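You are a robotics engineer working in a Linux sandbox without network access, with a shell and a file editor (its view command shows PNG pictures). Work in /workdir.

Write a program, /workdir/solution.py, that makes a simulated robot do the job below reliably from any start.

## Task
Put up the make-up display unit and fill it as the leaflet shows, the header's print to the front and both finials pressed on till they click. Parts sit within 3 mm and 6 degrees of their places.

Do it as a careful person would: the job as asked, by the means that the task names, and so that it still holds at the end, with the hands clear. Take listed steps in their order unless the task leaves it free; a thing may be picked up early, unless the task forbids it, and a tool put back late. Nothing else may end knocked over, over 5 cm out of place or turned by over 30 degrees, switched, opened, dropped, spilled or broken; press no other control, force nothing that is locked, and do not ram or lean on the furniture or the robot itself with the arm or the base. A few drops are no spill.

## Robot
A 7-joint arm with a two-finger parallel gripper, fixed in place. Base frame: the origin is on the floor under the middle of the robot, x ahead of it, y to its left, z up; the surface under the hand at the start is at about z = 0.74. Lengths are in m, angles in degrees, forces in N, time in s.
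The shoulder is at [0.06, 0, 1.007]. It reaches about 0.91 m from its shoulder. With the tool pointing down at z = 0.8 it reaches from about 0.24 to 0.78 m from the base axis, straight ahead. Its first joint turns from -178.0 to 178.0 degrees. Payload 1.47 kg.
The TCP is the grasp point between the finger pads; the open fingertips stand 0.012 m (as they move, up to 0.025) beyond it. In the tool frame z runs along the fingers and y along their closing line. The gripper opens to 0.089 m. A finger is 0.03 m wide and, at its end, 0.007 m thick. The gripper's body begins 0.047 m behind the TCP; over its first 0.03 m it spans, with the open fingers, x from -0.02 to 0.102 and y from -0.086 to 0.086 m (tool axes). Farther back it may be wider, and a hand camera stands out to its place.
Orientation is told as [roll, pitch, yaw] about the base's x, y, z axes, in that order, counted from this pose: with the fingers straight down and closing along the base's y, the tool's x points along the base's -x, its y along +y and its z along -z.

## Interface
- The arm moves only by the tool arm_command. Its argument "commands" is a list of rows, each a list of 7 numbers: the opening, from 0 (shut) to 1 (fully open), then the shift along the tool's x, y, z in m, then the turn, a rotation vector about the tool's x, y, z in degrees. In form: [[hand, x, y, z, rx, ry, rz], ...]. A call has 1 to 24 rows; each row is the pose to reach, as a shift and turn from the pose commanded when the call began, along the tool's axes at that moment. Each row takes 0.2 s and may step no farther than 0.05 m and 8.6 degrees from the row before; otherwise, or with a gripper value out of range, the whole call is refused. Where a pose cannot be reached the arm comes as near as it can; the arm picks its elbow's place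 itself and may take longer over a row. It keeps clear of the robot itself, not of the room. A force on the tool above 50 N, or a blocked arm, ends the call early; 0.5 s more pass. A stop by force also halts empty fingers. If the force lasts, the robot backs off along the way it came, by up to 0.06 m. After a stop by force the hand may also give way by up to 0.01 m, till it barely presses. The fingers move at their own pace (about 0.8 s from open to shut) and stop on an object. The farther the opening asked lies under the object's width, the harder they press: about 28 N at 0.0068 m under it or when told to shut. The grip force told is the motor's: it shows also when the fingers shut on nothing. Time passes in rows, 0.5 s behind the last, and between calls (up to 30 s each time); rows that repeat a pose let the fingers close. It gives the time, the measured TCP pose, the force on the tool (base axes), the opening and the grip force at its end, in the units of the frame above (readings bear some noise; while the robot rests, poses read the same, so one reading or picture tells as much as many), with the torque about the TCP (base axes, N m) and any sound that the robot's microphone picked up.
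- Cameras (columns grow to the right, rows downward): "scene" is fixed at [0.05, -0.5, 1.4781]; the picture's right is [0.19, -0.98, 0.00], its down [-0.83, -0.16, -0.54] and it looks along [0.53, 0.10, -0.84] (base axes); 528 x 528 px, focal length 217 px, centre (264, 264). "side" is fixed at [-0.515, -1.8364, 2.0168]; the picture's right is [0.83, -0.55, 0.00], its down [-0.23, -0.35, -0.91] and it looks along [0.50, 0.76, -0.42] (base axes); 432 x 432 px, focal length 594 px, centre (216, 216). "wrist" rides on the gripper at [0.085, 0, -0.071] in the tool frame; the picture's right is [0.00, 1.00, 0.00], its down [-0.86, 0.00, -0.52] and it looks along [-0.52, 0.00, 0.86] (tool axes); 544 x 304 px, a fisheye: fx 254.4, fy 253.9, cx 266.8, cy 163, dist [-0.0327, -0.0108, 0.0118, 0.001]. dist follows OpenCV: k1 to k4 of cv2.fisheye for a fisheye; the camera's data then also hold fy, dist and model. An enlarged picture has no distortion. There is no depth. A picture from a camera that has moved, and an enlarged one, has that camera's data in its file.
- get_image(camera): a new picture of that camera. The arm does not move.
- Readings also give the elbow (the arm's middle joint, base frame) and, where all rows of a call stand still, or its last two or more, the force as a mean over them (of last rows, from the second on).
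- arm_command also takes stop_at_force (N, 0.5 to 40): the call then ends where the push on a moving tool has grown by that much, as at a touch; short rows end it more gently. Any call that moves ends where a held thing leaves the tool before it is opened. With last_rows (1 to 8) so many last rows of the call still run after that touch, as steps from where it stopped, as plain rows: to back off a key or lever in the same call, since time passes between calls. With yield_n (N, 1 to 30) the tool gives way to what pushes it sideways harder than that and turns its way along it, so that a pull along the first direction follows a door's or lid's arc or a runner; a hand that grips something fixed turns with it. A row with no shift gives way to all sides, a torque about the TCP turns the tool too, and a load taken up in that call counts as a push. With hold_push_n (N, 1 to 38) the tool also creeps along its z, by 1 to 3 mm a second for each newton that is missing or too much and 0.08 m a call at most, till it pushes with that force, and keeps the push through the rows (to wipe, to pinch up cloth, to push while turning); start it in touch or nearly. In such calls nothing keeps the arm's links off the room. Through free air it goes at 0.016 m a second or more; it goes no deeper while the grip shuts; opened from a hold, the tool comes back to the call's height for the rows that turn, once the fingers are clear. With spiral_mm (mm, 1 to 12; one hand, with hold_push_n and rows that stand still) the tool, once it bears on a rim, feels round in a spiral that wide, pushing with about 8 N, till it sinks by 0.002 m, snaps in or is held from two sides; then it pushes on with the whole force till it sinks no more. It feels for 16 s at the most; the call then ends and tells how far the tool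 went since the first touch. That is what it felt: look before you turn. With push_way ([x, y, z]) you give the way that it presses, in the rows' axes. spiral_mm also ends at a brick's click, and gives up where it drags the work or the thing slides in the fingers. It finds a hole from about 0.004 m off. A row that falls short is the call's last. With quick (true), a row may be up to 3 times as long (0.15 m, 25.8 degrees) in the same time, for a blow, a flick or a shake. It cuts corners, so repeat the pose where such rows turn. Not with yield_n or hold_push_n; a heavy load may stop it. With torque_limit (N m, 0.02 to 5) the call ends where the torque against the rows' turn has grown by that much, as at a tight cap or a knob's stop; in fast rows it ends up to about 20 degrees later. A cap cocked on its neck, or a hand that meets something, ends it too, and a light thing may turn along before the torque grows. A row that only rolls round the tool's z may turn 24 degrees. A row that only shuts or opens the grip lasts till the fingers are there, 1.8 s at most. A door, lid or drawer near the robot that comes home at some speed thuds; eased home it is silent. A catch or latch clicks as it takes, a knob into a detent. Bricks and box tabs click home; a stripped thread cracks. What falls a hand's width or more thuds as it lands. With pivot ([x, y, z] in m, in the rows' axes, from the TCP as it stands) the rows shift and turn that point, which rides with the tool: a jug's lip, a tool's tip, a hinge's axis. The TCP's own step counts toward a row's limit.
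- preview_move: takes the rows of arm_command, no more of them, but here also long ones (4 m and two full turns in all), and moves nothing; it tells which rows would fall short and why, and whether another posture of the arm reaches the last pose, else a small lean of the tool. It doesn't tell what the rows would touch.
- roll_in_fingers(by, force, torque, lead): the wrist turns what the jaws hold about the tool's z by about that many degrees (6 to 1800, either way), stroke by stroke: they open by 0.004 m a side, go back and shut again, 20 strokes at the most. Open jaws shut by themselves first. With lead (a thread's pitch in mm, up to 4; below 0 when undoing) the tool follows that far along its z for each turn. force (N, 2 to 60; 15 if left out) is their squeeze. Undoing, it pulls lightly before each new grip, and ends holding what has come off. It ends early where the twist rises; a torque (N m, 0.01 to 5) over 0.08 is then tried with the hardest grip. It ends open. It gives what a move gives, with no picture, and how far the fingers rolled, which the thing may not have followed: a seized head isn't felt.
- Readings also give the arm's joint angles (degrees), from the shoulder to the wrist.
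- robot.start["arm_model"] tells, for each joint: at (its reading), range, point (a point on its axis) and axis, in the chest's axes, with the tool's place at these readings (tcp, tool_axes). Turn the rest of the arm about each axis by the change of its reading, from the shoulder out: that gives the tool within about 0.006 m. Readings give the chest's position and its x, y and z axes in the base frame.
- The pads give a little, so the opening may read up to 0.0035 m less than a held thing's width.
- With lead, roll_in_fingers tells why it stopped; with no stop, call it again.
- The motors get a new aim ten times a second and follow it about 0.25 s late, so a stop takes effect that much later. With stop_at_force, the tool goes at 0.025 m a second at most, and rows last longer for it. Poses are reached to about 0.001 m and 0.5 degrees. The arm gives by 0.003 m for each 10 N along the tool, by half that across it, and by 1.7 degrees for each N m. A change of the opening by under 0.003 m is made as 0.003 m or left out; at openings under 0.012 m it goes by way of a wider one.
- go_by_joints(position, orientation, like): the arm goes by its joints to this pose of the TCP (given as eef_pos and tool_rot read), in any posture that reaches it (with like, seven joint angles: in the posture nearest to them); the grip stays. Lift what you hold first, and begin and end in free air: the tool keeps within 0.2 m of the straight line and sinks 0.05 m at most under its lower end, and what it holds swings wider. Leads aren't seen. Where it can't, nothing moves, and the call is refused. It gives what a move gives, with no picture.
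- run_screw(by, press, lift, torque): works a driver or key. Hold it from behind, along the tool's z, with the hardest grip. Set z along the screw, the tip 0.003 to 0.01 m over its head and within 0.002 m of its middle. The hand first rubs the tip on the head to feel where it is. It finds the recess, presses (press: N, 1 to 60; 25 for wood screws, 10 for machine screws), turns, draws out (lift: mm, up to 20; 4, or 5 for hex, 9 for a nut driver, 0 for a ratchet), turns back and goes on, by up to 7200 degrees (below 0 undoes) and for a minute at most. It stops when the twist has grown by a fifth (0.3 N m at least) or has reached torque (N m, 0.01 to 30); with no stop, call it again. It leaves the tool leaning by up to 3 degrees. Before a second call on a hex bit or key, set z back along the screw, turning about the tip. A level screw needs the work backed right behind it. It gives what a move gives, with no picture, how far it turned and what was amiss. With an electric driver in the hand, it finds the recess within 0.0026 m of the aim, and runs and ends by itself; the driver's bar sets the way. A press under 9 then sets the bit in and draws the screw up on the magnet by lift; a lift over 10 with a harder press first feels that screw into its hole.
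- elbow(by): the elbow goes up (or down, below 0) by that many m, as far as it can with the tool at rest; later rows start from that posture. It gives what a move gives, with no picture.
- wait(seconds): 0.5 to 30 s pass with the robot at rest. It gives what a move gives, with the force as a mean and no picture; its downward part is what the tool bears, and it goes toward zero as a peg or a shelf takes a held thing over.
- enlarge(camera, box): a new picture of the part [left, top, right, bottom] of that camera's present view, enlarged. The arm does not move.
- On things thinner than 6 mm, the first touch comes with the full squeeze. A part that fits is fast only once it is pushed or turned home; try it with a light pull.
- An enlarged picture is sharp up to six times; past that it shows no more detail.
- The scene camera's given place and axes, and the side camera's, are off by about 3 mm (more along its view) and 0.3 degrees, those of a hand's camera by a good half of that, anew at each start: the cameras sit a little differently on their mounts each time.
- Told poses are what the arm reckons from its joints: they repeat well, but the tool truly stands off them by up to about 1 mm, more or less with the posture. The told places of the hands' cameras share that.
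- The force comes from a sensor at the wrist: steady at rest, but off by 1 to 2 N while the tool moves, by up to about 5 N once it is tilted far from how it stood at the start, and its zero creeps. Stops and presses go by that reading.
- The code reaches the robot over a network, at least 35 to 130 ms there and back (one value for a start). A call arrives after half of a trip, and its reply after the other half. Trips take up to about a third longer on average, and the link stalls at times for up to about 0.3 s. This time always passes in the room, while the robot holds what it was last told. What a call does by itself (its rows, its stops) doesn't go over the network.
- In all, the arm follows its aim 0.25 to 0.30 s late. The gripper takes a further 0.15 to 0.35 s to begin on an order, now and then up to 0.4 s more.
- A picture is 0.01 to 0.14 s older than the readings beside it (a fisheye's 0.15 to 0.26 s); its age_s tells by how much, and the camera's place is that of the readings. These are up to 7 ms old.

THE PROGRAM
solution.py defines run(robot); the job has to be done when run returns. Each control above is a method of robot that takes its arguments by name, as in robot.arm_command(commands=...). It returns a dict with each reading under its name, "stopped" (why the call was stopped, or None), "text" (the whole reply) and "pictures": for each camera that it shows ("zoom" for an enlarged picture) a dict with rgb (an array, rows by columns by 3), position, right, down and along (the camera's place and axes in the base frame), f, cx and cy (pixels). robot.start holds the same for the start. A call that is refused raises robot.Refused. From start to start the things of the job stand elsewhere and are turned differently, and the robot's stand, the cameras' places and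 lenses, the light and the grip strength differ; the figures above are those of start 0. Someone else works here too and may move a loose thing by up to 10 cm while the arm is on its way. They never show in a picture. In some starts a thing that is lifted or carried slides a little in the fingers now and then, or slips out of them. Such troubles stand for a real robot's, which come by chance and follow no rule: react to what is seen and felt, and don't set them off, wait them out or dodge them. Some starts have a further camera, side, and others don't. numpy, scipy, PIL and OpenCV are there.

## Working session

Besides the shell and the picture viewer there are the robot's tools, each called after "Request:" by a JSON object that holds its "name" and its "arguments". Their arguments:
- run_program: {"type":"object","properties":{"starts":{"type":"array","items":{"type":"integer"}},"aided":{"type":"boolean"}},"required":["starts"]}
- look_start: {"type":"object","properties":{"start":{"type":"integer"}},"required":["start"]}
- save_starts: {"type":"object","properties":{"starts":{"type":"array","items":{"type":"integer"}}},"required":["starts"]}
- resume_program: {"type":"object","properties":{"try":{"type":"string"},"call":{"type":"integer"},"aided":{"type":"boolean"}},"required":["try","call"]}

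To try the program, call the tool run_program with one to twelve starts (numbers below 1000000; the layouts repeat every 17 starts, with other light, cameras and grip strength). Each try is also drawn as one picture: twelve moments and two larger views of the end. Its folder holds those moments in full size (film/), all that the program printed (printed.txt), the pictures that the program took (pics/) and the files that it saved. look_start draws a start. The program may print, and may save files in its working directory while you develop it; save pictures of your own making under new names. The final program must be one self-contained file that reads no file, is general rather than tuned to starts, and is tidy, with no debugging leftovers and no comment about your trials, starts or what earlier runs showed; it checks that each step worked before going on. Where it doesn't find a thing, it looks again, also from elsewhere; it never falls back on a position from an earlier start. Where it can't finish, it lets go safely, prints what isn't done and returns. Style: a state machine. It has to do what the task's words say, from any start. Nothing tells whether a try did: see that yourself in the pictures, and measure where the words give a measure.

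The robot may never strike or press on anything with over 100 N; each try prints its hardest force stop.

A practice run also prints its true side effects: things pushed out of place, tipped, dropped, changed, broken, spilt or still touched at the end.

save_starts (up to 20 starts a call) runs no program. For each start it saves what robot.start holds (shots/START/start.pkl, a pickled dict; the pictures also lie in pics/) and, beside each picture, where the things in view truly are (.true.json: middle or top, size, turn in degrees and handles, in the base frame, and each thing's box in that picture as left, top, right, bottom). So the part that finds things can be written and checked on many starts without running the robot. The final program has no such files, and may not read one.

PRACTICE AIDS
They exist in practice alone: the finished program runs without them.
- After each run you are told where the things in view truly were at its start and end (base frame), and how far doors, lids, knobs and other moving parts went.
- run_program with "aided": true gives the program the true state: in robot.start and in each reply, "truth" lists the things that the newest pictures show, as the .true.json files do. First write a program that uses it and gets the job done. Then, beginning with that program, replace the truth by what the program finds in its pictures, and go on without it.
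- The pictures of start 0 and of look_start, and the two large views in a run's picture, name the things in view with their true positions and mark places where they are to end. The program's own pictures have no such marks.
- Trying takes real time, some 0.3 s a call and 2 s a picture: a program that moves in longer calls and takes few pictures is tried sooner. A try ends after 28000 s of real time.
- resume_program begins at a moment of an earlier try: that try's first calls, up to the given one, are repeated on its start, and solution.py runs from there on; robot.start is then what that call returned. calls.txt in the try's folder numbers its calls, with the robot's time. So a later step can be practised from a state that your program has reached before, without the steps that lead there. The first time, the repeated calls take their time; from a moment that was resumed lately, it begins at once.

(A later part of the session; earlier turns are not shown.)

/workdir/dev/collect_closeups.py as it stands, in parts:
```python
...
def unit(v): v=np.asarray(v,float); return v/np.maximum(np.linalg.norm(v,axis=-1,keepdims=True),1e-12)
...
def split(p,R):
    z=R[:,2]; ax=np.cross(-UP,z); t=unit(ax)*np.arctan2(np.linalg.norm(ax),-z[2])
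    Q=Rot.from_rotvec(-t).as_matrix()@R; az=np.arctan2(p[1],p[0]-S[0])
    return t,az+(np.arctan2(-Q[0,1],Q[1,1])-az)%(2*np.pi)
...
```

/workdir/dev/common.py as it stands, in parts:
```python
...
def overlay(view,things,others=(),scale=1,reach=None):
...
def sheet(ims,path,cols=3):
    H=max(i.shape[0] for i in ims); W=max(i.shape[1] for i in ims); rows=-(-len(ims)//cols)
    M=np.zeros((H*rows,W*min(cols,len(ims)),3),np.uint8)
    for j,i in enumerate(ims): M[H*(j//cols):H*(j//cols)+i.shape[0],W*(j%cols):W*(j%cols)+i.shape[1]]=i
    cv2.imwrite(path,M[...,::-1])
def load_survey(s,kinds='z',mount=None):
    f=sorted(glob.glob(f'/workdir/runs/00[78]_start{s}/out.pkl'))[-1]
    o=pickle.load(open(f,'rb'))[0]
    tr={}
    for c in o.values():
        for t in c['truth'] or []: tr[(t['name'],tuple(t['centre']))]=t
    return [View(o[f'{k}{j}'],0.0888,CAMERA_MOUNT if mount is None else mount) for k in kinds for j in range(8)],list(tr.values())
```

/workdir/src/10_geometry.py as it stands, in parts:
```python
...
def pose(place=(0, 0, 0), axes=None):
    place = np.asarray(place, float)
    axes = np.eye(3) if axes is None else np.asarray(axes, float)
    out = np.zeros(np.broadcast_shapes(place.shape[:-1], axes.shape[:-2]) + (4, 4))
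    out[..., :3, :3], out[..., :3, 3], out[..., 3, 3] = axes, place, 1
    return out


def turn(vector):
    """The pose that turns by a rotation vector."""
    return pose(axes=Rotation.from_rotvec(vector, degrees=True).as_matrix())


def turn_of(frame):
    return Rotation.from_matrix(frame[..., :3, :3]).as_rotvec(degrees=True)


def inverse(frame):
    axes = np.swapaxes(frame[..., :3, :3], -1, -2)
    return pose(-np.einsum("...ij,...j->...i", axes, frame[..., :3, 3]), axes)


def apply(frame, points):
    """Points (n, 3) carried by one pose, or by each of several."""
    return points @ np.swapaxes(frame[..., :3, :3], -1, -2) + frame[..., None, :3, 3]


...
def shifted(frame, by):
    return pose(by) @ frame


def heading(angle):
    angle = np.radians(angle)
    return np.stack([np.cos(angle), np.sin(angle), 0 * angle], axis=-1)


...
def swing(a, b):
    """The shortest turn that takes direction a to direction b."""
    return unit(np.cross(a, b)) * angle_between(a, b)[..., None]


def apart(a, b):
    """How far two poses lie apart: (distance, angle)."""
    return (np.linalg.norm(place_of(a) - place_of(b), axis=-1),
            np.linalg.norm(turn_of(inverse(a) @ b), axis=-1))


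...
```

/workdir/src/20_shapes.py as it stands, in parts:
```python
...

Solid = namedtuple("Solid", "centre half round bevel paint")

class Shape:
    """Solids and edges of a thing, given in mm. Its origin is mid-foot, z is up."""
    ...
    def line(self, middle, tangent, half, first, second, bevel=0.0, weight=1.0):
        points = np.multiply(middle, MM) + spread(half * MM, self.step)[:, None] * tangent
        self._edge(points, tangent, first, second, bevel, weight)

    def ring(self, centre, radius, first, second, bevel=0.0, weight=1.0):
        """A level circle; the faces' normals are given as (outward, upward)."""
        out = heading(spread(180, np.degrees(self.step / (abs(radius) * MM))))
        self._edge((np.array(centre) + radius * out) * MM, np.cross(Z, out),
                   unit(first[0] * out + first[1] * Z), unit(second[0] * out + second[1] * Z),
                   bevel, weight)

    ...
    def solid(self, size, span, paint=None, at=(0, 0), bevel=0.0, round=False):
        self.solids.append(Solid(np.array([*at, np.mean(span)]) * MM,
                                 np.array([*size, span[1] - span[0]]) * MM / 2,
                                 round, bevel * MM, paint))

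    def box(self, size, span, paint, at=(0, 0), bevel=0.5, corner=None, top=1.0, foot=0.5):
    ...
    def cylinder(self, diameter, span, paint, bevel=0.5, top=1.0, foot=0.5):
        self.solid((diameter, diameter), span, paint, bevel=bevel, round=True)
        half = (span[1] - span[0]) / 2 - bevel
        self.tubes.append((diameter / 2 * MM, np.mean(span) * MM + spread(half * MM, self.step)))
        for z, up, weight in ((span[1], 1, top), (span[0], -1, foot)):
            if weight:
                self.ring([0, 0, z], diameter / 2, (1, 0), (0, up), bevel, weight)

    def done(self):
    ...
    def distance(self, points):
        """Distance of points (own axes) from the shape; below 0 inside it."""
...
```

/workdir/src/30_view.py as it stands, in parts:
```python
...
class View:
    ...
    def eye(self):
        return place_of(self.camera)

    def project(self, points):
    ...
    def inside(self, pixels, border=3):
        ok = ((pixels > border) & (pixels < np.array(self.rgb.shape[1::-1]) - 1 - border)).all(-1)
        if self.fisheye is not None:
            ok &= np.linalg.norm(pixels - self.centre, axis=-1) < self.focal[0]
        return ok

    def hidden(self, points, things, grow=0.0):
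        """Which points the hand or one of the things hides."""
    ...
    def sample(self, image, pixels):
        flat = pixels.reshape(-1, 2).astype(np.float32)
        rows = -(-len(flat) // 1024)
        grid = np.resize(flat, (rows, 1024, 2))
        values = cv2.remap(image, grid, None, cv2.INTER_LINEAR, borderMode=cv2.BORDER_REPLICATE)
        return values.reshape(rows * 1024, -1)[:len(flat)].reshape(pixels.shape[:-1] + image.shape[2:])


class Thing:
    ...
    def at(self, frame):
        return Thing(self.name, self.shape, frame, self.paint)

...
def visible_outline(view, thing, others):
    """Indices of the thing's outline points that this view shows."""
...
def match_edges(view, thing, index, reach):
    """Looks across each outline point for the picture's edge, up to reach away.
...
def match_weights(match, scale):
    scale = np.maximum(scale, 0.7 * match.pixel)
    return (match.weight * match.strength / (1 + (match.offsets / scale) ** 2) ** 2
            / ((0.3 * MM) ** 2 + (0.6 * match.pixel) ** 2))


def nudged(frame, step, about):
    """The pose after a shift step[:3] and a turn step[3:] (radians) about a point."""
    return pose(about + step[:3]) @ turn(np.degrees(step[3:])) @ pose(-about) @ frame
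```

View /workdir/v/a.png

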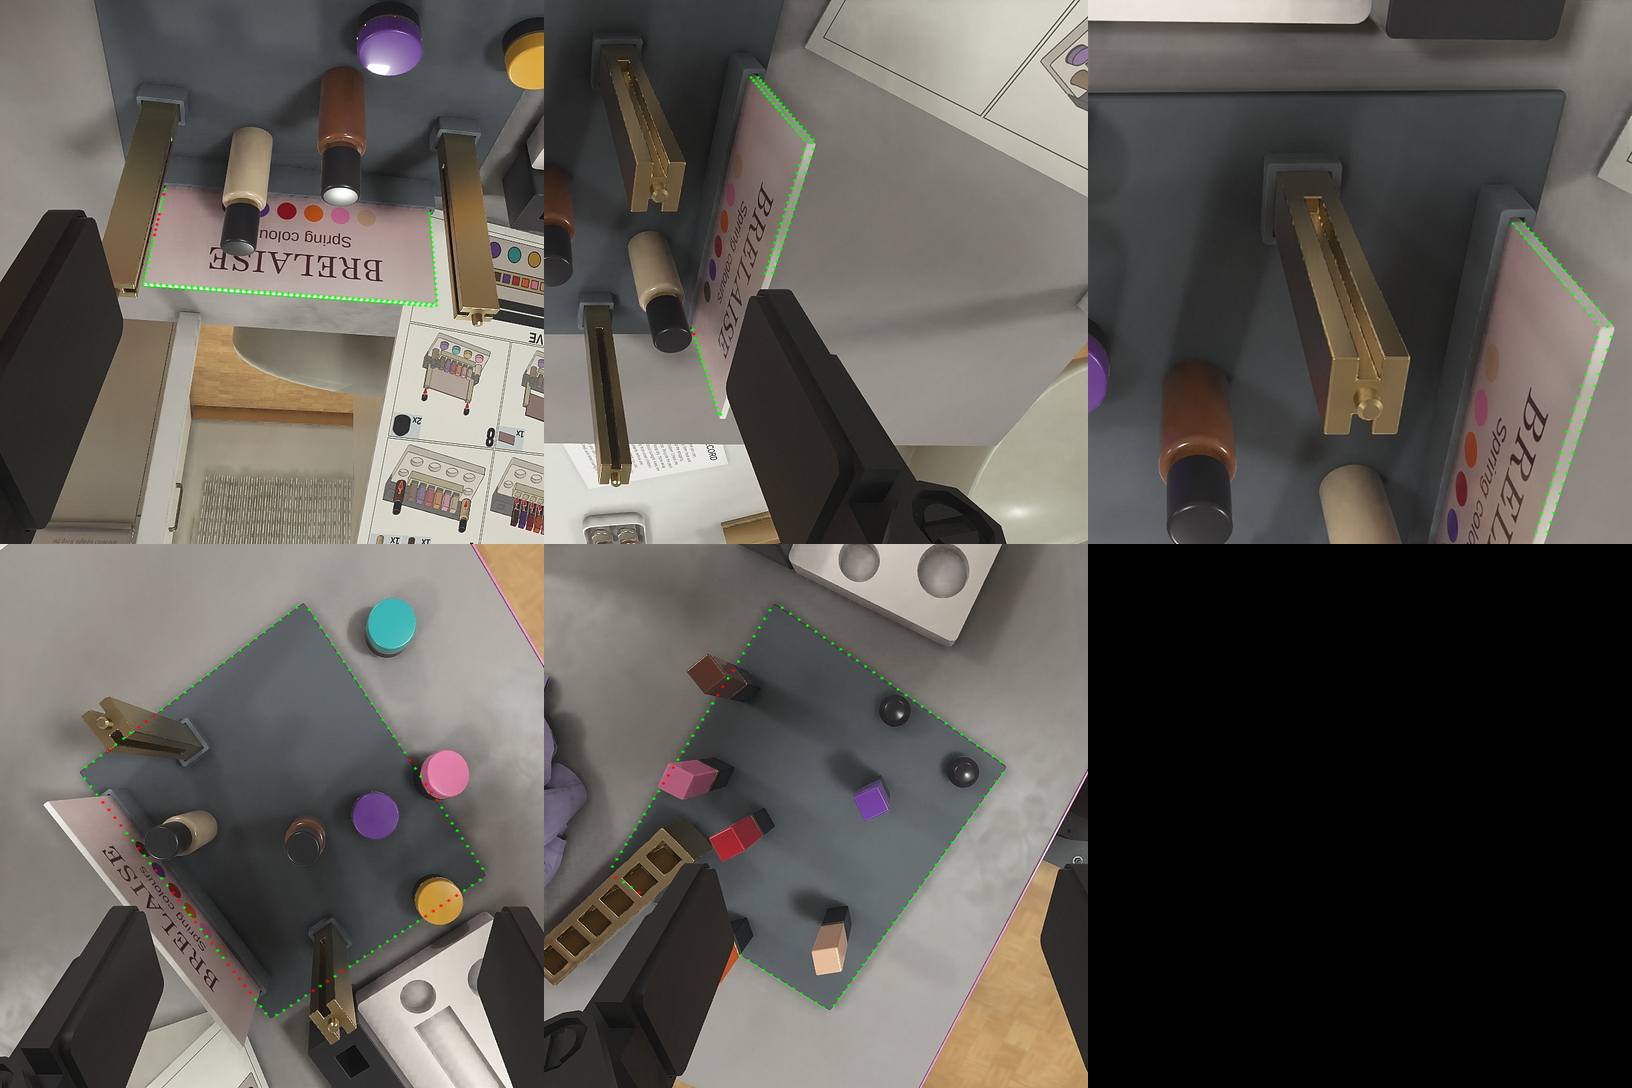

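```bash
cd /workdir && cat > src/25_parts.py <<'EOF'


# ------------------------------------------------ the unit and what goes with it
# On the base, x runs from left to right as seen from the front, y to the back.

TABLE_Z = 0.74
TRAY_TOP, BAR_TOP, RAIL_TOP, POST_TOP, MAT_TOP = 24, 46, 32, 135, 8
RAIL_SLOT = (0, -4)
POCKETS = [(x, 0) for x in (-70, -42, -14, 14, 42, 70)]
BOTTLE_WELLS = [(-110, -4), (110, -4)]
POT_WELLS = [(x, -64) for x in (-90, -30, 30, 90)]
SOCKETS = [(-105, 68), (105, 68)]
OUT, IN, UP = (1, 0), (-1, 0), (0, 1)


def base_shape():
    s = Shape("base", 6, 1)
    s.box((266, 140), (0, TRAY_TOP), "white", at=(0, -25), corner=5)
    s.box((266, 50), (0, BAR_TOP), "black", at=(0, 70), bevel=0.7, corner=3)
    for wells, radius in ((POT_WELLS, 19.3), (BOTTLE_WELLS, 15.3)):
        for well in wells:
            s.ring([*well, TRAY_TOP], radius, IN, UP)
    s.frame([*RAIL_SLOT, TRAY_TOP], (176.6, 36.6), IN, UP)
    for socket in SOCKETS:
        s.frame([*socket, BAR_TOP], (23.4, 19.4), IN, UP)
    return s.done()


def rail_shape():
    s = Shape("rail", 4, 2)
    s.box((174.8, 35), (0, RAIL_TOP), "brass", bevel=0.6, corner=1.5)
    for pocket in POCKETS:
        s.frame([*pocket, RAIL_TOP], (20.7, 20.7), IN, UP)
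    return s.done()


def lipstick_shape():
    s = Shape("lipstick", 3, 4)
    s.box((19, 19), (34, 74), OWN, bevel=1.5, foot=0)
    s.box((18.5, 18.5), (0, 34), "black", bevel=0.6, top=0)
    for z in (31, 35):
        s.frame([0, 0, z], (18.8, 18.8), OUT, OUT, weight=0.5, corner=2)
    return s.done()


def bottle_shape():
    s = Shape("bottle", 3, 0)
    s.cylinder(29, (0, 57.7), OWN, bevel=4.7, foot=0)
    s.ring([0, 0, 0], 14.5, OUT, (0, -1), 2, 0.5)
    s.cylinder(22.6, (57.7, 88), "black", bevel=2.3, foot=0)
    s.ring([0, 0, 60.6], 11.3, OUT, OUT, weight=0.5)
    return s.done()


def pot_shape():
    s = Shape("pot", 3, 0)
    s.cylinder(37, (12, 25), OWN, bevel=1.4, foot=0)
    s.cylinder(36.7, (0, 12), "black", bevel=1, top=0)
    s.ring([0, 0, 12], 18.4, OUT, OUT, weight=0.5)
    return s.done()


def post_shape():
    s = Shape("post", 3, 2)
    s.solid((22, 18), (0, POST_TOP), "brass")
    s.frame([0, 0, 0], (22, 18), OUT, (0, -1), 0.5, 0.5)
    for sx in (-1, 1):
        for sy in (-1, 1):
            s.line([sx * 11, sy * 9, POST_TOP / 2], Z, 66, sx * X, sy * Y, 0.5)
            s.line([sx * 11, sy * 2.7, 87], Z, 46, sx * X, -sy * Y, 0.3, 0.5)
            s.line([sx * 11, sy * 5.9, POST_TOP], Y, 2.4, sx * X, Z, 0.4, 2)
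            s.line([sx * 8, sy * 2.7, POST_TOP], X, 2.4, -sy * Y, Z, 0.3, 2)
        s.line([0, sx * 9, POST_TOP], X, 10, sx * Y, Z, 0.4, 2)
        s.line([sx * 5, 0, POST_TOP], Y, 2.4, sx * X, Z, 0.3)
    s.cylinder(6, (POST_TOP, 141), None, bevel=1.2, foot=0)
    return s.done()


def header_shape():
    """The print is on the face that looks along -y."""
    s = Shape("header", 4, 1)
    s.box((197.6, 4), (0, 100), "card", bevel=0.3)
    return s.done()


def finial_shape():
    s = Shape("finial", 2.5, 0)
    s.cylinder(24.5, (0, 14.4), "black", bevel=0.3, top=0)
    s.solid((16, 16), (14.4, 20.5), "black", round=True)
    s.ring([0, 0, 14.4], 12.25, OUT, (0.76, 0.65))
    s.ring([0, 0, 19.5], 7.9, (0.76, 0.65), (0.25, 1))
    return s.done()


def mat_shape(with_holders):
    """One of the two mats carries the holders of the posts and the header."""
    s = Shape("mat", 10, 1 if with_holders else 2)
    s.box((270, 230), (0, MAT_TOP), "mat", bevel=1, corner=2)
    if with_holders:
        s.solid((207, 15), (MAT_TOP, 30), at=(0, 97))
        for x in (-100, 100):
            s.solid((31, 27), (MAT_TOP, 18), at=(x, 25))
    return s.done()


def leaflet_shape():
    s = Shape("leaflet", 12, 1)
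    s.box((420, 1), (0, 297), "white", bevel=0)
    return s.done()


SHAPES = {s.kind: s for s in (base_shape(), rail_shape(), lipstick_shape(), bottle_shape(), pot_shape(),
                              post_shape(), header_shape(), finial_shape(), mat_shape(False),
                              leaflet_shape())}
HOLDER_MAT = mat_shape(True)
EOF
sed -i 's/^Solid = namedtuple("Solid", "centre half round bevel paint")/Solid = namedtuple("Solid", "centre half round bevel paint")\nOWN = "own"  # stands for the paint that tells one thing of a kind from the others/' src/20_shapes.py
cat >> src/30_view.py <<'EOF'


def edge_equations(match, about, scale):
    """Rows and weights of the least-squares step for a shift and a turn."""
    rows = np.hstack([match.normals, np.cross(match.points - about, match.normals)])
    return rows, match_weights(match, scale) * min(1.0, 30 / max(match.weight.sum(), 1))


def fit(thing, views, others, reach, slack, axes=np.eye(3)):
    """Moves a thing onto its edges in the pictures.

    slack holds how far its present pose may be off, along (mm) and about
    (degrees) the given axes. Returns the thing and the share of its visible
    edges that were found.
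    """
    start = thing
    frame = np.kron(np.eye(2), axes)
    prior = frame @ np.diag(1 / np.r_[np.multiply(slack[:3], MM), np.radians(slack[3:])] ** 2) @ frame.T
    reaches = [r for r in reach * 0.7 ** np.arange(8) if r > MM] + [MM, MM]
    for count, reach in enumerate(reaches):
        if count % 3 == 0:
            shown = [(view, visible_outline(view, thing, others)) for view in views]
        matches = [match_edges(view, thing, index, reach) for view, index in shown if len(index) > 3]
        if not matches:
            return start, 0.0
        drift = np.r_[thing.middle - start.middle, np.radians(turn_of(thing.pose @ inverse(start.pose)))]
        left, right = prior.copy(), -prior @ drift
        for match in matches:
            rows, weights = edge_equations(match, thing.middle, reach / 2)
            left += rows.T @ (rows * weights[:, None])
            right += rows.T @ (weights * match.offsets)
        thing = thing.at(nudged(thing.pose, np.linalg.solve(left, right), thing.middle))
    found = sum(m.weight @ (m.strength / (1 + (m.offsets / np.maximum(0.5 * MM, 0.7 * m.pixel)) ** 4))
                for m in matches)
    return thing, float(found / (sum(m.weight.sum() for m in matches) + 3))
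EOF
cat >> dev/common.py <<'EOF'
def truth_things(tr):
    out=[]
    for t in tr:
        n=t['name']; kind={'tester unit base':'base','lipstick rail':'rail','grooved post':'post'}.get(n,n.split()[-1]); paint=n.split()[0] if kind in('lipstick','pot','bottle') else None
        sh=SHAPES[kind]; th=Thing(n,sh,pose(t['centre'])@turn([0,0,t['yaw']])@pose([0,0,-sh.height/2]),paint); th.t=t; out.append(th)
    return out
EOF
cat > dev/stats.py <<'EOF'
exec(open('/workdir/dev/common.py').read())
import collections
D=collections.defaultdict(list); Q=collections.defaultdict(list); PIX=collections.defaultdict(list)
for s in range(17):
    vs,tr=load_survey(s); th=truth_things(tr)
    base=[t for t in th if t.shape.kind=='base'][0]
    greys=[]
    for v in vs:
        px=v.rgb[::4,::4].reshape(-1,3).astype(float); mx=px.max(1); sat=1-px.min(1)/np.maximum(mx,1); k=(sat<0.25)&(mx>0.8*np.median(mx)); greys.append(np.median(px[k],0))
    greys=np.array(greys); g=np.median(greys,0); print(s,g,np.round(greys.mean(1)/g.mean(),2),end=' ')
    t0=time.time(); errs=[]
    for i,t in enumerate(th):
        if t.t['tilt']>8: continue
        oth=[o for o in th if o is not t and o.t['tilt']<30]
        f,q=fit(t,vs,oth,0.004,(5,5,5,5,5,10)); Q[t.shape.kind].append(q); errs.append((f.middle-t.middle)*1000)
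        for so in f.shape.solids:
            if so.paint is None: continue
            P=apply(f.pose,so.centre+so.half*np.random.uniform(-.6,.6,(60,3))*[1,1,1]); name=t.paint if so.paint==OWN else so.paint
            cols=[]
            for v,gg in zip(vs,greys):
                px=v.project(P); ok=v.inside(px); ok[ok]=~v.hidden(P[ok],oth)
                for s2 in f.shape.solids:
                    if s2 is not so and s2.paint!=so.paint:
                        sh=Shape('x',1,1); sh.solids=[s2]; sh.done(); ok[ok]=~v.hidden(P[ok],[Thing('x',sh,f.pose)],0.001)
                if ok.any(): cols.append(v.sample(cv2.GaussianBlur(v.rgb,(0,0),1).astype(np.float32),px[ok])/g)
            if cols:
                c=np.concatenate(cols).astype(np.float32); h=cv2.cvtColor(c[None],cv2.COLOR_RGB2HSV)[0]; h[:,0]=(h[:,0]+60)%360-60
                D[name,t.shape.kind].append(np.median(h,0)); PIX[name,t.shape.kind].append(h)
    errs=np.array(errs); print('err',errs.mean(0).round(1),errs.std(0).round(2),'%.1fs'%(time.time()-t0))
for k in sorted(D):
    a=np.array(D[k]); p=np.concatenate(PIX[k])
    print('%-20s'%(k[0]+' '+k[1]),'med H %4.0f..%4.0f S %.2f..%.2f V %.2f..%.2f'%tuple(np.stack([a.min(0),a.max(0)]).T.ravel()),'| px5-95 H %4.0f..%4.0f S %.2f..%.2f V %.2f..%.2f'%tuple(np.percentile(p,[5,95],axis=0).T.ravel()))
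for k in Q: print(k,np.percentile(Q[k],[0,10,50,100]).round(2))
EOF
python3 dev/stats.py
```

```text
0 [153.  148.5 147. ] [1.04 0.99 0.97 1.   1.   0.98 0.96 1.02] err [-0.1  0.6 -0.6] [0.75 0.81 0.66] 0.6s
1 [138.5 133.5 133.5] [1.02 0.98 1.01 1.03 1.   1.06 0.97 0.93] err [2.6 0.8 0.6] [1.17 0.53 0.87] 0.5s
2 [134.  133.5 131. ] [0.99 1.   1.03 0.96 1.01 0.85 1.   1.1 ] err [ 0.7 -1.9 -0.6] [0.64 0.39 0.81] 0.6s
3 [141.5 138.  139. ] [1.11 1.03 1.03 1.03 0.92 0.89 0.9  0.98] err [-1.7  0.5 -1.2] [0.27 0.36 0.46] 0.6s
4 [127.5 124.5 131.5] [1.   1.06 0.89 0.99 0.99 0.92 1.1  1.04] err [ 1.  -0.1 -0.6] [0.21 0.36 1.53] 0.6s
5 [142.5 143.  143.5] [0.92 1.   1.15 0.97 1.04 0.91 1.07 0.99] err [-0.2 -1.9  0.1] [0.35 0.39 0.59] 0.6s
6 [144.  152.5 163. ] [0.99 0.98 1.15 1.   0.99 0.99 1.04 1.  ] err [-1.2 -1.6 -1. ] [0.66 0.62 0.94] 0.6s
7 [117. 120. 121.] [0.98 1.03 1.07 1.12 0.93 1.03 0.94 0.85] err [-1.8  1.3  0.1] [0.34 0.29 0.8 ] 0.6s
8 [140.  141.5 143. ] [1.01 1.05 0.98 1.03 0.95 0.98 0.92 1.03] err [ 0.3 -0.1  0. ] [0.46 0.37 0.48] 0.5s
9 [157.5 152.  154. ] [1.02 1.02 0.98 1.03 1.01 0.92 0.94 0.99] err [-0.3 -0.7  1. ] [0.41 0.3  0.68] 0.6s
10 [149.  144.5 144. ] [1.   1.06 0.97 1.07 0.96 0.99 1.05 1.  ] err [ 1.  -0.5 -2.2] [0.43 0.39 0.62] 0.7s
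11 [168.5 148.  136.5] [1.04 1.09 1.1  1.01 0.94 0.96 0.99 0.97] err [ 2.1 -0.1 -1. ] [0.71 0.31 1.04] 0.5s
12 [132.5 133.  136.5] [1.02 1.1  0.99 1.01 1.   0.92 1.   0.97] err [ 0.4  0.1 -1. ] [0.34 0.41 0.75] 0.6s
13 [144.5 140.5 138. ] [1.02 1.16 1.05 0.97 0.92 0.96 0.97 1.12] err [-1.1  0.7 -0.9] [0.34 0.35 0.44] 0.5s
14 [142.5 137.  136.5] [1.03 1.02 1.01 0.99 0.97 0.96 0.99 1.  ] err [ 1.2 -1.6 -2. ] [0.34 0.56 1.26] 0.5s
15 [130.5 124.  117.5] [1.01 1.08 1.04 1.02 0.88 0.99 0.9  0.98] err [-1.3 -1.3 -0.5] [0.48 0.35 0.75] 0.7s
16 [146.  149.5 153. ] [1.01 1.01 0.99 0.99 0.95 0.95 1.02 1.02] err [-0.1  0.5 -2.2] [0.56 0.5  0.54] 0.5s
beige lipstick       med H   24..  26 S 0.28..0.34 V 0.85..1.37 | px5-95 H   22..  29 S 0.22..0.36 V 0.77..1.53
black base           med H   66.. 236 S 0.03..0.06 V 0.29..0.38 | px5-95 H  -25.. 274 S 0.01..0.08 V 0.25..0.93
black bottle         med H  197.. 248 S 0.03..0.07 V 0.27..0.37 | px5-95 H  -37.. 278 S 0.02..0.10 V 0.23..0.46
black lipstick       med H   20.. 238 S 0.02..0.12 V 0.19..0.33 | px5-95 H  -14.. 262 S 0.02..0.21 V 0.18..0.41
black pot            med H  -17.. 243 S 0.03..0.22 V 0.17..0.40 | px5-95 H   24.. 245 S 0.03..0.30 V 0.17..0.35
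brass post           med H   32..  58 S 0.20..0.34 V 0.31..0.56 | px5-95 H   29..  61 S 0.14..0.42 V 0.26..0.74
brass rail           med H   39..  48 S 0.27..0.41 V 0.65..0.86 | px5-95 H   33..  59 S 0.09..0.59 V 0.33..1.60
brown lipstick       med H   12..  15 S 0.37..0.50 V 0.42..0.68 | px5-95 H    9..  17 S 0.26..0.55 V 0.39..0.83
dark bottle          med H   18..  21 S 0.32..0.52 V 0.45..0.56 | px5-95 H   14..  28 S 0.08..0.53 V 0.35..0.93
gold pot             med H   39..  42 S 0.65..0.72 V 1.12..1.39 | px5-95 H   38..  43 S 0.43..0.74 V 0.93..1.54
light bottle         med H   30..  38 S 0.23..0.28 V 0.83..1.03 | px5-95 H   26..  41 S 0.18..0.30 V 0.66..1.27
orange lipstick      med H   16..  20 S 0.73..0.79 V 1.09..1.44 | px5-95 H   15..  22 S 0.59..0.83 V 0.89..1.61
pink lipstick        med H  -31.. -25 S 0.40..0.44 V 0.90..1.36 | px5-95 H  -33.. -23 S 0.35..0.47 V 0.87..1.61
pink pot             med H  -31.. -26 S 0.40..0.44 V 1.07..1.58 | px5-95 H  -32.. -24 S 0.37..0.46 V 1.06..1.71
purple lipstick      med H  266.. 269 S 0.49..0.57 V 0.70..1.08 | px5-95 H  262.. 270 S 0.40..0.60 V 0.59..1.23
purple pot           med H  266.. 270 S 0.48..0.56 V 0.67..1.22 | px5-95 H  260.. 271 S 0.27..0.58 V 0.64..1.25
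red lipstick         med H   -6..  -3 S 0.65..0.74 V 0.73..1.12 | px5-95 H   -7..  -2 S 0.56..0.79 V 0.67..1.35
teal pot             med H  177.. 183 S 0.47..0.68 V 0.75..1.18 | px5-95 H  177.. 183 S 0.39..0.70 V 0.68..1.26
white base           med H   15..  76 S 0.02..0.05 V 1.22..1.39 | px5-95 H   16.. 137 S 0.01..0.08 V 0.81..1.63
base [0.56 0.63 0.7  0.83]
rail [0.58 0.6  0.68 0.86]
lipstick [0.39 0.55 0.7  0.84]
pot [0.27 0.56 0.7  0.85]
bottle [0.36 0.47 0.63 0.82]
post [0.32 0.52 0.66 0.81]
```

```bash
cd /workdir && cat > src/40_find.py <<'EOF'


# ------------------------------------------------------------ finding things

# hue and its half range; saturation and brightness ranges, the table's grey being 1
PAINTS = {
    "beige": (25, 6, 0.20, 0.42, 0.70, 1.9), "pink": (332, 9, 0.30, 0.58, 0.70, 1.9),
    "orange": (18, 6, 0.58, 0.92, 0.80, 1.9), "red": (355, 7, 0.50, 0.90, 0.50, 1.6),
    "purple": (267, 9, 0.43, 0.72, 0.45, 1.5), "brown": (13, 6, 0.25, 0.62, 0.30, 0.9),
    "light": (34, 8, 0.17, 0.35, 0.55, 1.6), "dark": (20, 7, 0.27, 0.62, 0.30, 1.0),
    "gold": (41, 6, 0.52, 0.88, 0.75, 1.9), "teal": (180, 10, 0.36, 0.85, 0.50, 1.5),
    "brass": (46, 15, 0.14, 0.62, 0.22, 1.9), "card": (352, 16, 0.09, 0.26, 0.65, 1.9),
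    "cloth": (260, 14, 0.16, 0.40, 0.30, 1.6), "mat": (203, 22, 0.10, 0.34, 0.30, 0.85),
    "floor": (33, 9, 0.33, 0.66, 0.65, 1.8),
    "black": (0, 180, -1.0, 0.10, -1.0, 0.40), "white": (0, 180, -1.0, 0.10, 1.10, 9.0),
    "table": (0, 180, -1.0, 0.08, 0.50, 1.40),
}
AREA = np.array([[0.25, -0.70], [0.95, 0.66]])  # the part of the table that is searched
LEAFLET_LEAN = 35
GOOD_FIT = 0.36


def table_grey(views):
    """The colour that the camera gives to the table's grey."""
    greys = []
    for view in views:
        pixels = view.rgb[::4, ::4].reshape(-1, 3).astype(float) + 1
        top = pixels.max(1)
        greys.append(np.median(pixels[(pixels.min(1) > 0.7 * top) & (top > 0.8 * np.median(top))], axis=0))
    return np.median(greys, axis=0)


def within(value, low, high, soft):
    return np.clip(np.minimum(value - low, high - value) / soft + 1, 0, 1)


class Colours:
    """Tells how much each pixel of a view looks like a paint, and which are accounted for."""

    def __init__(self, view, grey):
        self.view, self._maps = view, {}
        smooth = cv2.GaussianBlur(view.rgb.astype(np.float32), (0, 0), 1.0)
        self.hsv = cv2.cvtColor(smooth / grey.astype(np.float32), cv2.COLOR_RGB2HSV)
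        self.free = np.ones(view.rgb.shape[:2], np.uint8)
        self.cover(Thing("hand", view.hand, view.tool))

    def cover(self, thing):
        for solid in thing.shape.solids:
            if (thing.shape.kind, solid.paint) != ("base", "white"):
                pixels = self.view.project(apply(thing.pose, corners(solid)))
                hull = cv2.convexHull(np.clip(pixels, -5000, 5000).astype(np.int32))
                cv2.fillConvexPoly(self.free, hull, 0)

    def like(self, paint):
        if paint not in self._maps:
            hue, saturation, value = np.moveaxis(self.hsv, -1, 0)
            if paint == "print":
                lines = cv2.morphologyEx(value, cv2.MORPH_BLACKHAT, np.ones((5, 5))) > 0.08 * value + 0.02
                lines = (lines & (cv2.dilate(self.like("table") + self.like("white"), np.ones((5, 5))) > 0.5))
                likeness = cv2.morphologyEx(lines.astype(np.float32), cv2.MORPH_CLOSE, np.ones((61, 61)))
            else:
                middle, half, *ranges = PAINTS[paint]
                likeness = (within((hue - middle + 180) % 360 - 180, -half, half, 4)
                            * within(saturation, *ranges[:2], 0.05) * within(value, *ranges[2:], 0.08))
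            self._maps[paint] = likeness.astype(np.float32)
        return self._maps[paint]

    def pixels(self, points):
        """Flat pixel indices of points, and whether these pixels can tell anything."""
        spot = self.view.project(points)
        known = self.view.inside(spot)
        spot = np.rint(spot * known[..., None]).astype(np.int32)
        index = spot[..., 1] * self.free.shape[1] + spot[..., 0]
        return index, known & (self.free.ravel()[index] > 0)


def corners(solid):
    if solid.round:
        flat = heading(np.arange(0, 360, 30))[:, :2]
    else:
        flat = np.array([[1, 1], [1, -1], [-1, -1], [-1, 1]])
    return solid.centre + solid.half * np.vstack([np.c_[flat, np.full(len(flat), z)] for z in (-1, 1)])


def painted_points(thing):
    """Points just under the thing's surface, by paint."""
    groups = {}
    for solid in thing.shape.solids:
        if solid.paint:
            count = 7 if solid.half.max() > 0.05 else 3
            ticks = [np.linspace(-1, 1, count if h > 0.03 else 3 if h > 0.004 else 1) for h in solid.half]
            grid = np.stack(np.meshgrid(*ticks), -1).reshape(-1, 3)
            if solid.round:
                grid[:, :2] = unit(grid[:, :2])
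            points = solid.centre + grid * np.maximum(solid.half - np.maximum(2 * MM, solid.bevel), 0)
            groups.setdefault(thing.paint if solid.paint == OWN else solid.paint, []).append(points)
    return {paint: np.vstack(points) for paint, points in groups.items()}


def colour_score(thing, frames, colours):
    """How well the pictures' colours agree with the thing at these poses, from -1 to 1."""
    groups, total = painted_points(thing), 0
    for paint, points in groups.items():
        world = apply(frames, points)
        agree, count = np.zeros(world.shape[:-2]), np.zeros(world.shape[:-2])
        for c in colours:
            index, known = c.pixels(world)
            like = c.like(paint).ravel()[index]
            for other in groups.keys() - {paint}:
                like = np.maximum(like, 0.5 * c.like(other).ravel()[index])
            agree += (known * (2 * like - 1)).mean(-1)
            count += known.mean(-1)
        total = total + agree / (count + 0.7) / len(groups)
    return total


def paint_share(points, paint, colours):
    """In what share of the views that see them the points have this paint."""
    agree, count = 0, 0
    for c in colours:
        index, known = c.pixels(points)
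        agree, count = agree + known * c.like(paint).ravel()[index], count + known
    return agree / np.maximum(count, 1), count


def seed_points(paint, top, colours, table, rng):
    """Points over the table that several views show in this paint."""
    heights = TABLE_Z + np.arange(0.006, top, 0.008)[:, None, None]
    found = []
    for c in colours:
        spots = np.argwhere(c.like(paint) * c.free > 0.6)[:, ::-1]
        rays = c.view.rays(rng.permutation(spots)[:1500].astype(float))
        points = (c.view.eye + rays * (heights - c.view.eye[2]) / np.minimum(rays[:, 2:], -0.1))
        found.append(points.reshape(-1, 3))
    points = np.vstack(found)
    points = points[((points[:, :2] > table[0] - 0.02) & (points[:, :2] < table[1] + 0.02)).all(1)]
    share, count = paint_share(points, paint, colours)
    return points, np.maximum(share * count / (count + 0.7) - 0.45, 0) ** 2


def lowest(shape, frames):
    return apply(frames, np.vstack([corners(s) for s in shape.solids]))[..., 2].min(-1)


def may_tumble(shape):
    return shape.kind not in ("base", "mat", "leaflet")


def random_poses(thing, seeds, rng):
    """Ways in which the thing may rest with its first paint at the seeds."""
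    shape, count = thing.shape, len(seeds)
    tilt, spin = np.zeros(count), np.zeros(count)
    if shape.kind == "leaflet":
        tilt -= LEAFLET_LEAN
    elif may_tumble(shape):
        tilt = rng.choice([0, 90, 70, 180], count, p=[0.5, 0.35, 0.1, 0.05])
        spin = 90 * rng.integers(4, size=count)
    frames = turn(rng.uniform(0, 360, (count, 1)) * Z) @ turn(tilt[:, None] * X) @ turn(spin[:, None] * Z)
    solid = shape.solids[0]
    anchor = solid.centre + solid.half * rng.uniform(-0.6, 0.6, (count, 3))
    place = seeds - np.einsum("nij,nj->ni", frames[:, :3, :3], anchor)
    resting = TABLE_Z - lowest(shape, frames)
    raised = np.clip(place[:, 2] - resting, 0, 0.06) * (rng.random(count) < 0.2) + 0.004
    place[:, 2] = resting + raised * may_tumble(shape)
    return shifted(frames, place)


def distinct(shape, frames, scores, count, gap):
    """The best poses, no two of which are about the same."""
    ends = apply(frames, shape.middle + np.array([Z, X * (shape.symmetry == 1)]) * shape.radius / 2)
    scores, picked = scores.copy(), []
    while len(picked) < count and scores.max() > -1:
        picked.append(scores.argmax())
        scores[np.linalg.norm(ends - ends[picked[-1]], axis=-1).max(-1) < gap] = -1
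    return frames[picked]


def climb(thing, frames, colours, rng):
    """Jiggles each pose toward a better agreement of colours."""
    shape, tumbles = thing.shape, may_tumble(thing.shape)
    for size in 0.72 ** np.arange(8):
        steps = rng.normal(size=(len(frames), 24, 6)) * size * rng.integers(2, size=(len(frames), 24, 6))
        steps[:, 0] = 0
        steps *= [0.2 * shape.radius] * 2 + [0.006 * tumbles] + [12 * tumbles] * 2 + [20]
        middle = apply(frames, shape.middle[None])
        trials = (pose(middle + steps[..., :3]) @ turn(steps[..., 3:].reshape(-1, 3)).reshape(-1, 24, 4, 4)
                  @ pose(-middle) @ frames[:, None])
        trials[..., 2, 3] += np.maximum(TABLE_Z - lowest(shape, trials), 0)
        scores = colour_score(thing, trials, colours)
        frames = trials[np.arange(len(frames)), scores.argmax(1)]
    return frames, scores.max(1)


def squared_up(thing):
    """The pose turned to stand or lie flat, where it nearly does."""
    axes = np.vstack([thing.pose[:3, :3].T, -thing.pose[:3, :3].T])
    if thing.shape.symmetry == 0 and 45 < thing.tilt < 135:
        axes = unit(np.cross(np.cross(axes[2], Z), axes[2]))[None]
    up = axes[axes[:, 2].argmax()]
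    return nudged(thing.pose, np.r_[0, 0, 0, np.radians(swing(up, Z))], thing.middle)


def fit_from_afar(thing, views, others):
    """Edge fit from a rough pose; it tries the turns that colours can't tell apart."""
    shape = thing.shape
    if not may_tumble(shape):
        return fit(thing, views, others, 0.02, (30, 30, 2, 0.5, 0.5, 10))
    spins = {"lipstick": (0, 30, 60), "post": (0, 30, 60, 90, 120, 150)}.get(shape.kind, (0,))
    starts = [squared_up(thing) @ turn(a * Z) for a in spins] + [thing.pose]
    return max((fit(thing.at(start), views, others, 0.005, (8, 8, 6, 10, 10, 20)) for start in starts),
               key=lambda result: result[1])


def overlaps(thing, others):
    inner = apply(thing.pose, np.vstack(list(painted_points(thing).values())))
    return any((o.shape.distance(apply(inverse(o.pose), inner)) < -MM).mean() > 0.2
               for o in others if o.shape.kind not in ("base", "rail", "mat", "leaflet"))


def search(thing, colours, others, table, rng):
    """Looks for a thing whose place is unknown; gives it and its fit, or None."""
    shape = thing.shape
    paint = next(iter(painted_points(thing)))
    seeds, weights = seed_points(paint, max(shape.height, 0.06) * (may_tumble(shape) + 0.2) + 0.02,
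                                 colours, table, rng)
    if not weights.any():
        return None
    frames = random_poses(thing, seeds[rng.choice(len(seeds), 2500, p=weights / weights.sum())], rng)
    gap = 0.3 * shape.radius
    frames = distinct(shape, frames, colour_score(thing, frames, colours), 24, gap)
    frames, scores = climb(thing, frames, colours, rng)
    best, best_merit = None, 0
    for frame in distinct(shape, frames, np.where(scores > 0.4 * scores.max(), scores, -1), 8, gap):
        found, edges = fit_from_afar(thing.at(frame), [c.view for c in colours], others)
        colour = colour_score(found, found.pose, colours)
        if edges > GOOD_FIT and colour > 0 and edges + 0.3 * colour > best_merit and not overlaps(found, others):
            best, best_merit = (found, edges, float(colour)), edges + 0.3 * colour
    return best


def table_extent(colours):
    """The corners of the table's top, as far as it lies in the searched area."""
    axes = [np.arange(low, high, 0.005) for low, high in AREA.T]
    grid = np.stack([*np.meshgrid(*axes, indexing="ij"), np.full([len(a) for a in axes], TABLE_Z)], -1)
    grey, seen = paint_share(grid, "table", colours)
    wood = paint_share(grid, "floor", colours)[0]
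    spans = []
    for i, ticks in enumerate(axes):
        votes = ((grey > 0.5).sum(1 - i) + 1.0) / ((wood > 0.5).sum(1 - i) + 1)
        runs = ndimage.label(votes > 0.7)[0]
        spans.append(ticks[runs == np.bincount(runs[runs > 0]).argmax()][[0, -1]])
    return np.array(spans).T
EOF
sed -i 's/s.box((420, 1), (0, 297), "white", bevel=0)/s.box((420, 1), (0, 297), "print", bevel=0)/' src/25_parts.py
cat > dev/det.py <<'EOF'
exec(open('/workdir/dev/common.py').read())
ims=[]
for s in map(int,sys.argv[1].split(',')):
    vs,tr=load_survey(s); th=truth_things(tr); t0=time.time()
    g=table_grey(vs); cols=[Colours(v,g) for v in vs]; table=table_extent(cols); rng=np.random.default_rng(1)
    want=[('base',None),('leaflet',None),('mat',None),('mat',None),('header',None),('rail',None),('post',None),('post',None)]+[('pot',p) for p in('pink','gold','teal','purple')]+[('bottle',p) for p in('light','dark')]+[('lipstick',p) for p in('pink','orange','red','purple','beige','brown')]+[('finial',None)]*2
    known=[]; line=[]
    for kind,paint in want:
        t1=time.time()
        r=search(Thing(kind,SHAPES[kind],np.eye(4),paint),cols,known,table,rng)
        if r is None: line.append(f'**MISS {kind} {paint}'); continue
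        f,e,c=r; known.append(f)
        if kind!='mat' or len(known)==3:
            for co in cols: co.cover(f)
        if kind=='mat' and len(known)==4:
            cols=[Colours(v,g) for v in vs]
            for co in cols: [co.cover(k) for k in known if k.shape.kind!='mat']
        m=[t for t in th if t.shape.kind==kind and t.paint==paint]; note=''
        if m:
            t=min(m,key=lambda t:np.linalg.norm(t.middle-f.middle)); d=np.linalg.norm(np.array(t.t['centre'])-f.middle)*1000
            if d>5.5 or abs(f.tilt-t.t['tilt'])>4: note=f'**BAD d{d:.0f} tilt {f.tilt:.0f}/{t.t["tilt"]}'
        if note or not m or e<0.45: line.append(f'{paint or ""}{kind} {e:.2f}/{c:.2f}'+note+(f' t{f.tilt:.0f} z{(f.pose[2,3]-.74)*1000:.0f}' if kind in('finial','header') else ''))
    print(s,'%.0fs'%(time.time()-t0),table.ravel().round(2),'; '.join(line))
    if len(sys.argv)>2: ims+=[overlay(vs[int(j)],known) for j in sys.argv[2].split(',')]
if ims: sheet(ims,'/workdir/v/a.png')
EOF
python3 dev/det.py 0,5,8 1,2,7
```

```text
0 20s [ 0.31 -0.7   0.95  0.48] **MISS leaflet None; **MISS mat None; mat 0.58/0.22; **MISS header None; **MISS rail None; post 0.59/0.84**BAD d631 tilt 94/0; **MISS post None; redlipstick 0.49/0.11**BAD d31 tilt 179/0; **MISS finial None; **MISS finial None
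5 17s [ 0.31 -0.7   0.95  0.53] **MISS leaflet None; mat 0.48/0.42; mat 0.49/0.43; **MISS header None; **MISS rail None; **MISS post None; **MISS post None; **MISS pot gold; **MISS lipstick orange; **MISS finial None; **MISS finial None
8 17s [ 0.41 -0.7   0.95  0.3 ] **MISS leaflet None; mat 0.72/0.47; mat 0.72/0.47; **MISS header None; **MISS rail None; **MISS post None; **MISS post None; **MISS pot gold; tealpot 0.37/0.33**BAD d5 tilt 51/0; pinklipstick 0.41/0.00**BAD d725 tilt 29/90; **MISS lipstick orange; **MISS lipstick red; **MISS lipstick beige; brownlipstick 0.59/0.06**BAD d521 tilt 54/0; **MISS finial None; **MISS finial None
```

View /workdir/v/a.png

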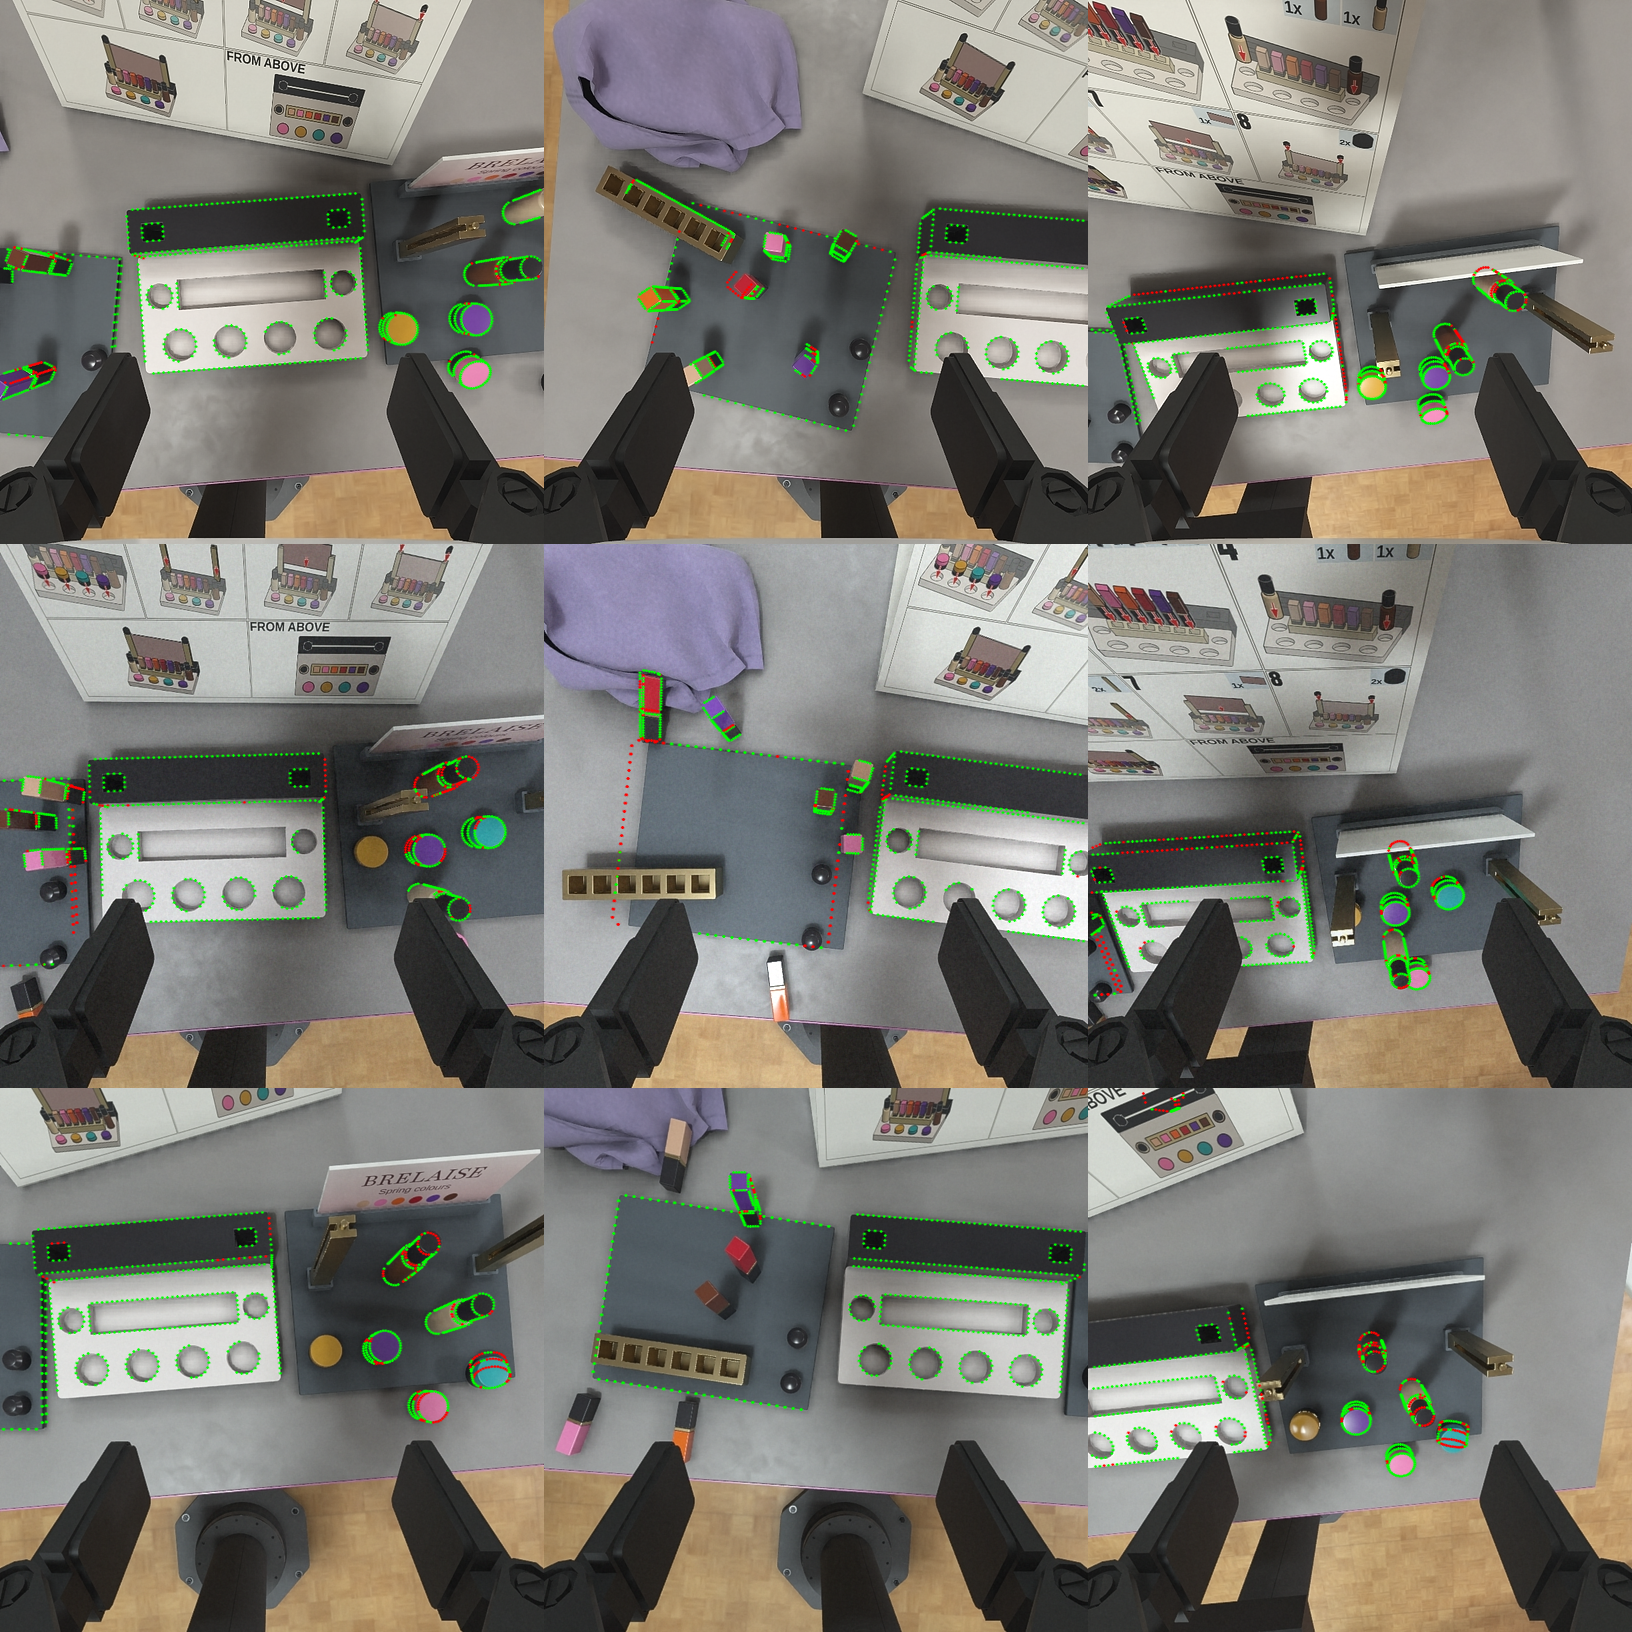

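```bash
cd /workdir && cat > dev/evi.py <<'EOF'
exec(open('/workdir/dev/common.py').read())
ims=[]; paints=sys.argv[2].split(',')
for sj in sys.argv[1].split(','):
    s,j=map(int,sj.split(':')); vs,tr=load_survey(s); c=Colours(vs[j],table_grey(vs))
    ims.append(vs[j].rgb); 
    for p in paints: ims.append(np.dstack([c.like(p)*255,c.like(p)*255,np.maximum(c.like(p)*255,(1-c.free)*90)]).astype(np.uint8))
sheet([cv2.resize(i,(272,272),interpolation=cv2.INTER_AREA) for i in ims],'/workdir/v/a.png',len(paints)+1)
EOF
python3 dev/evi.py 0:2,0:1,11:2,11:0,6:1,4:7 black,mat,brass,card,print
```

```text
(no output)
```

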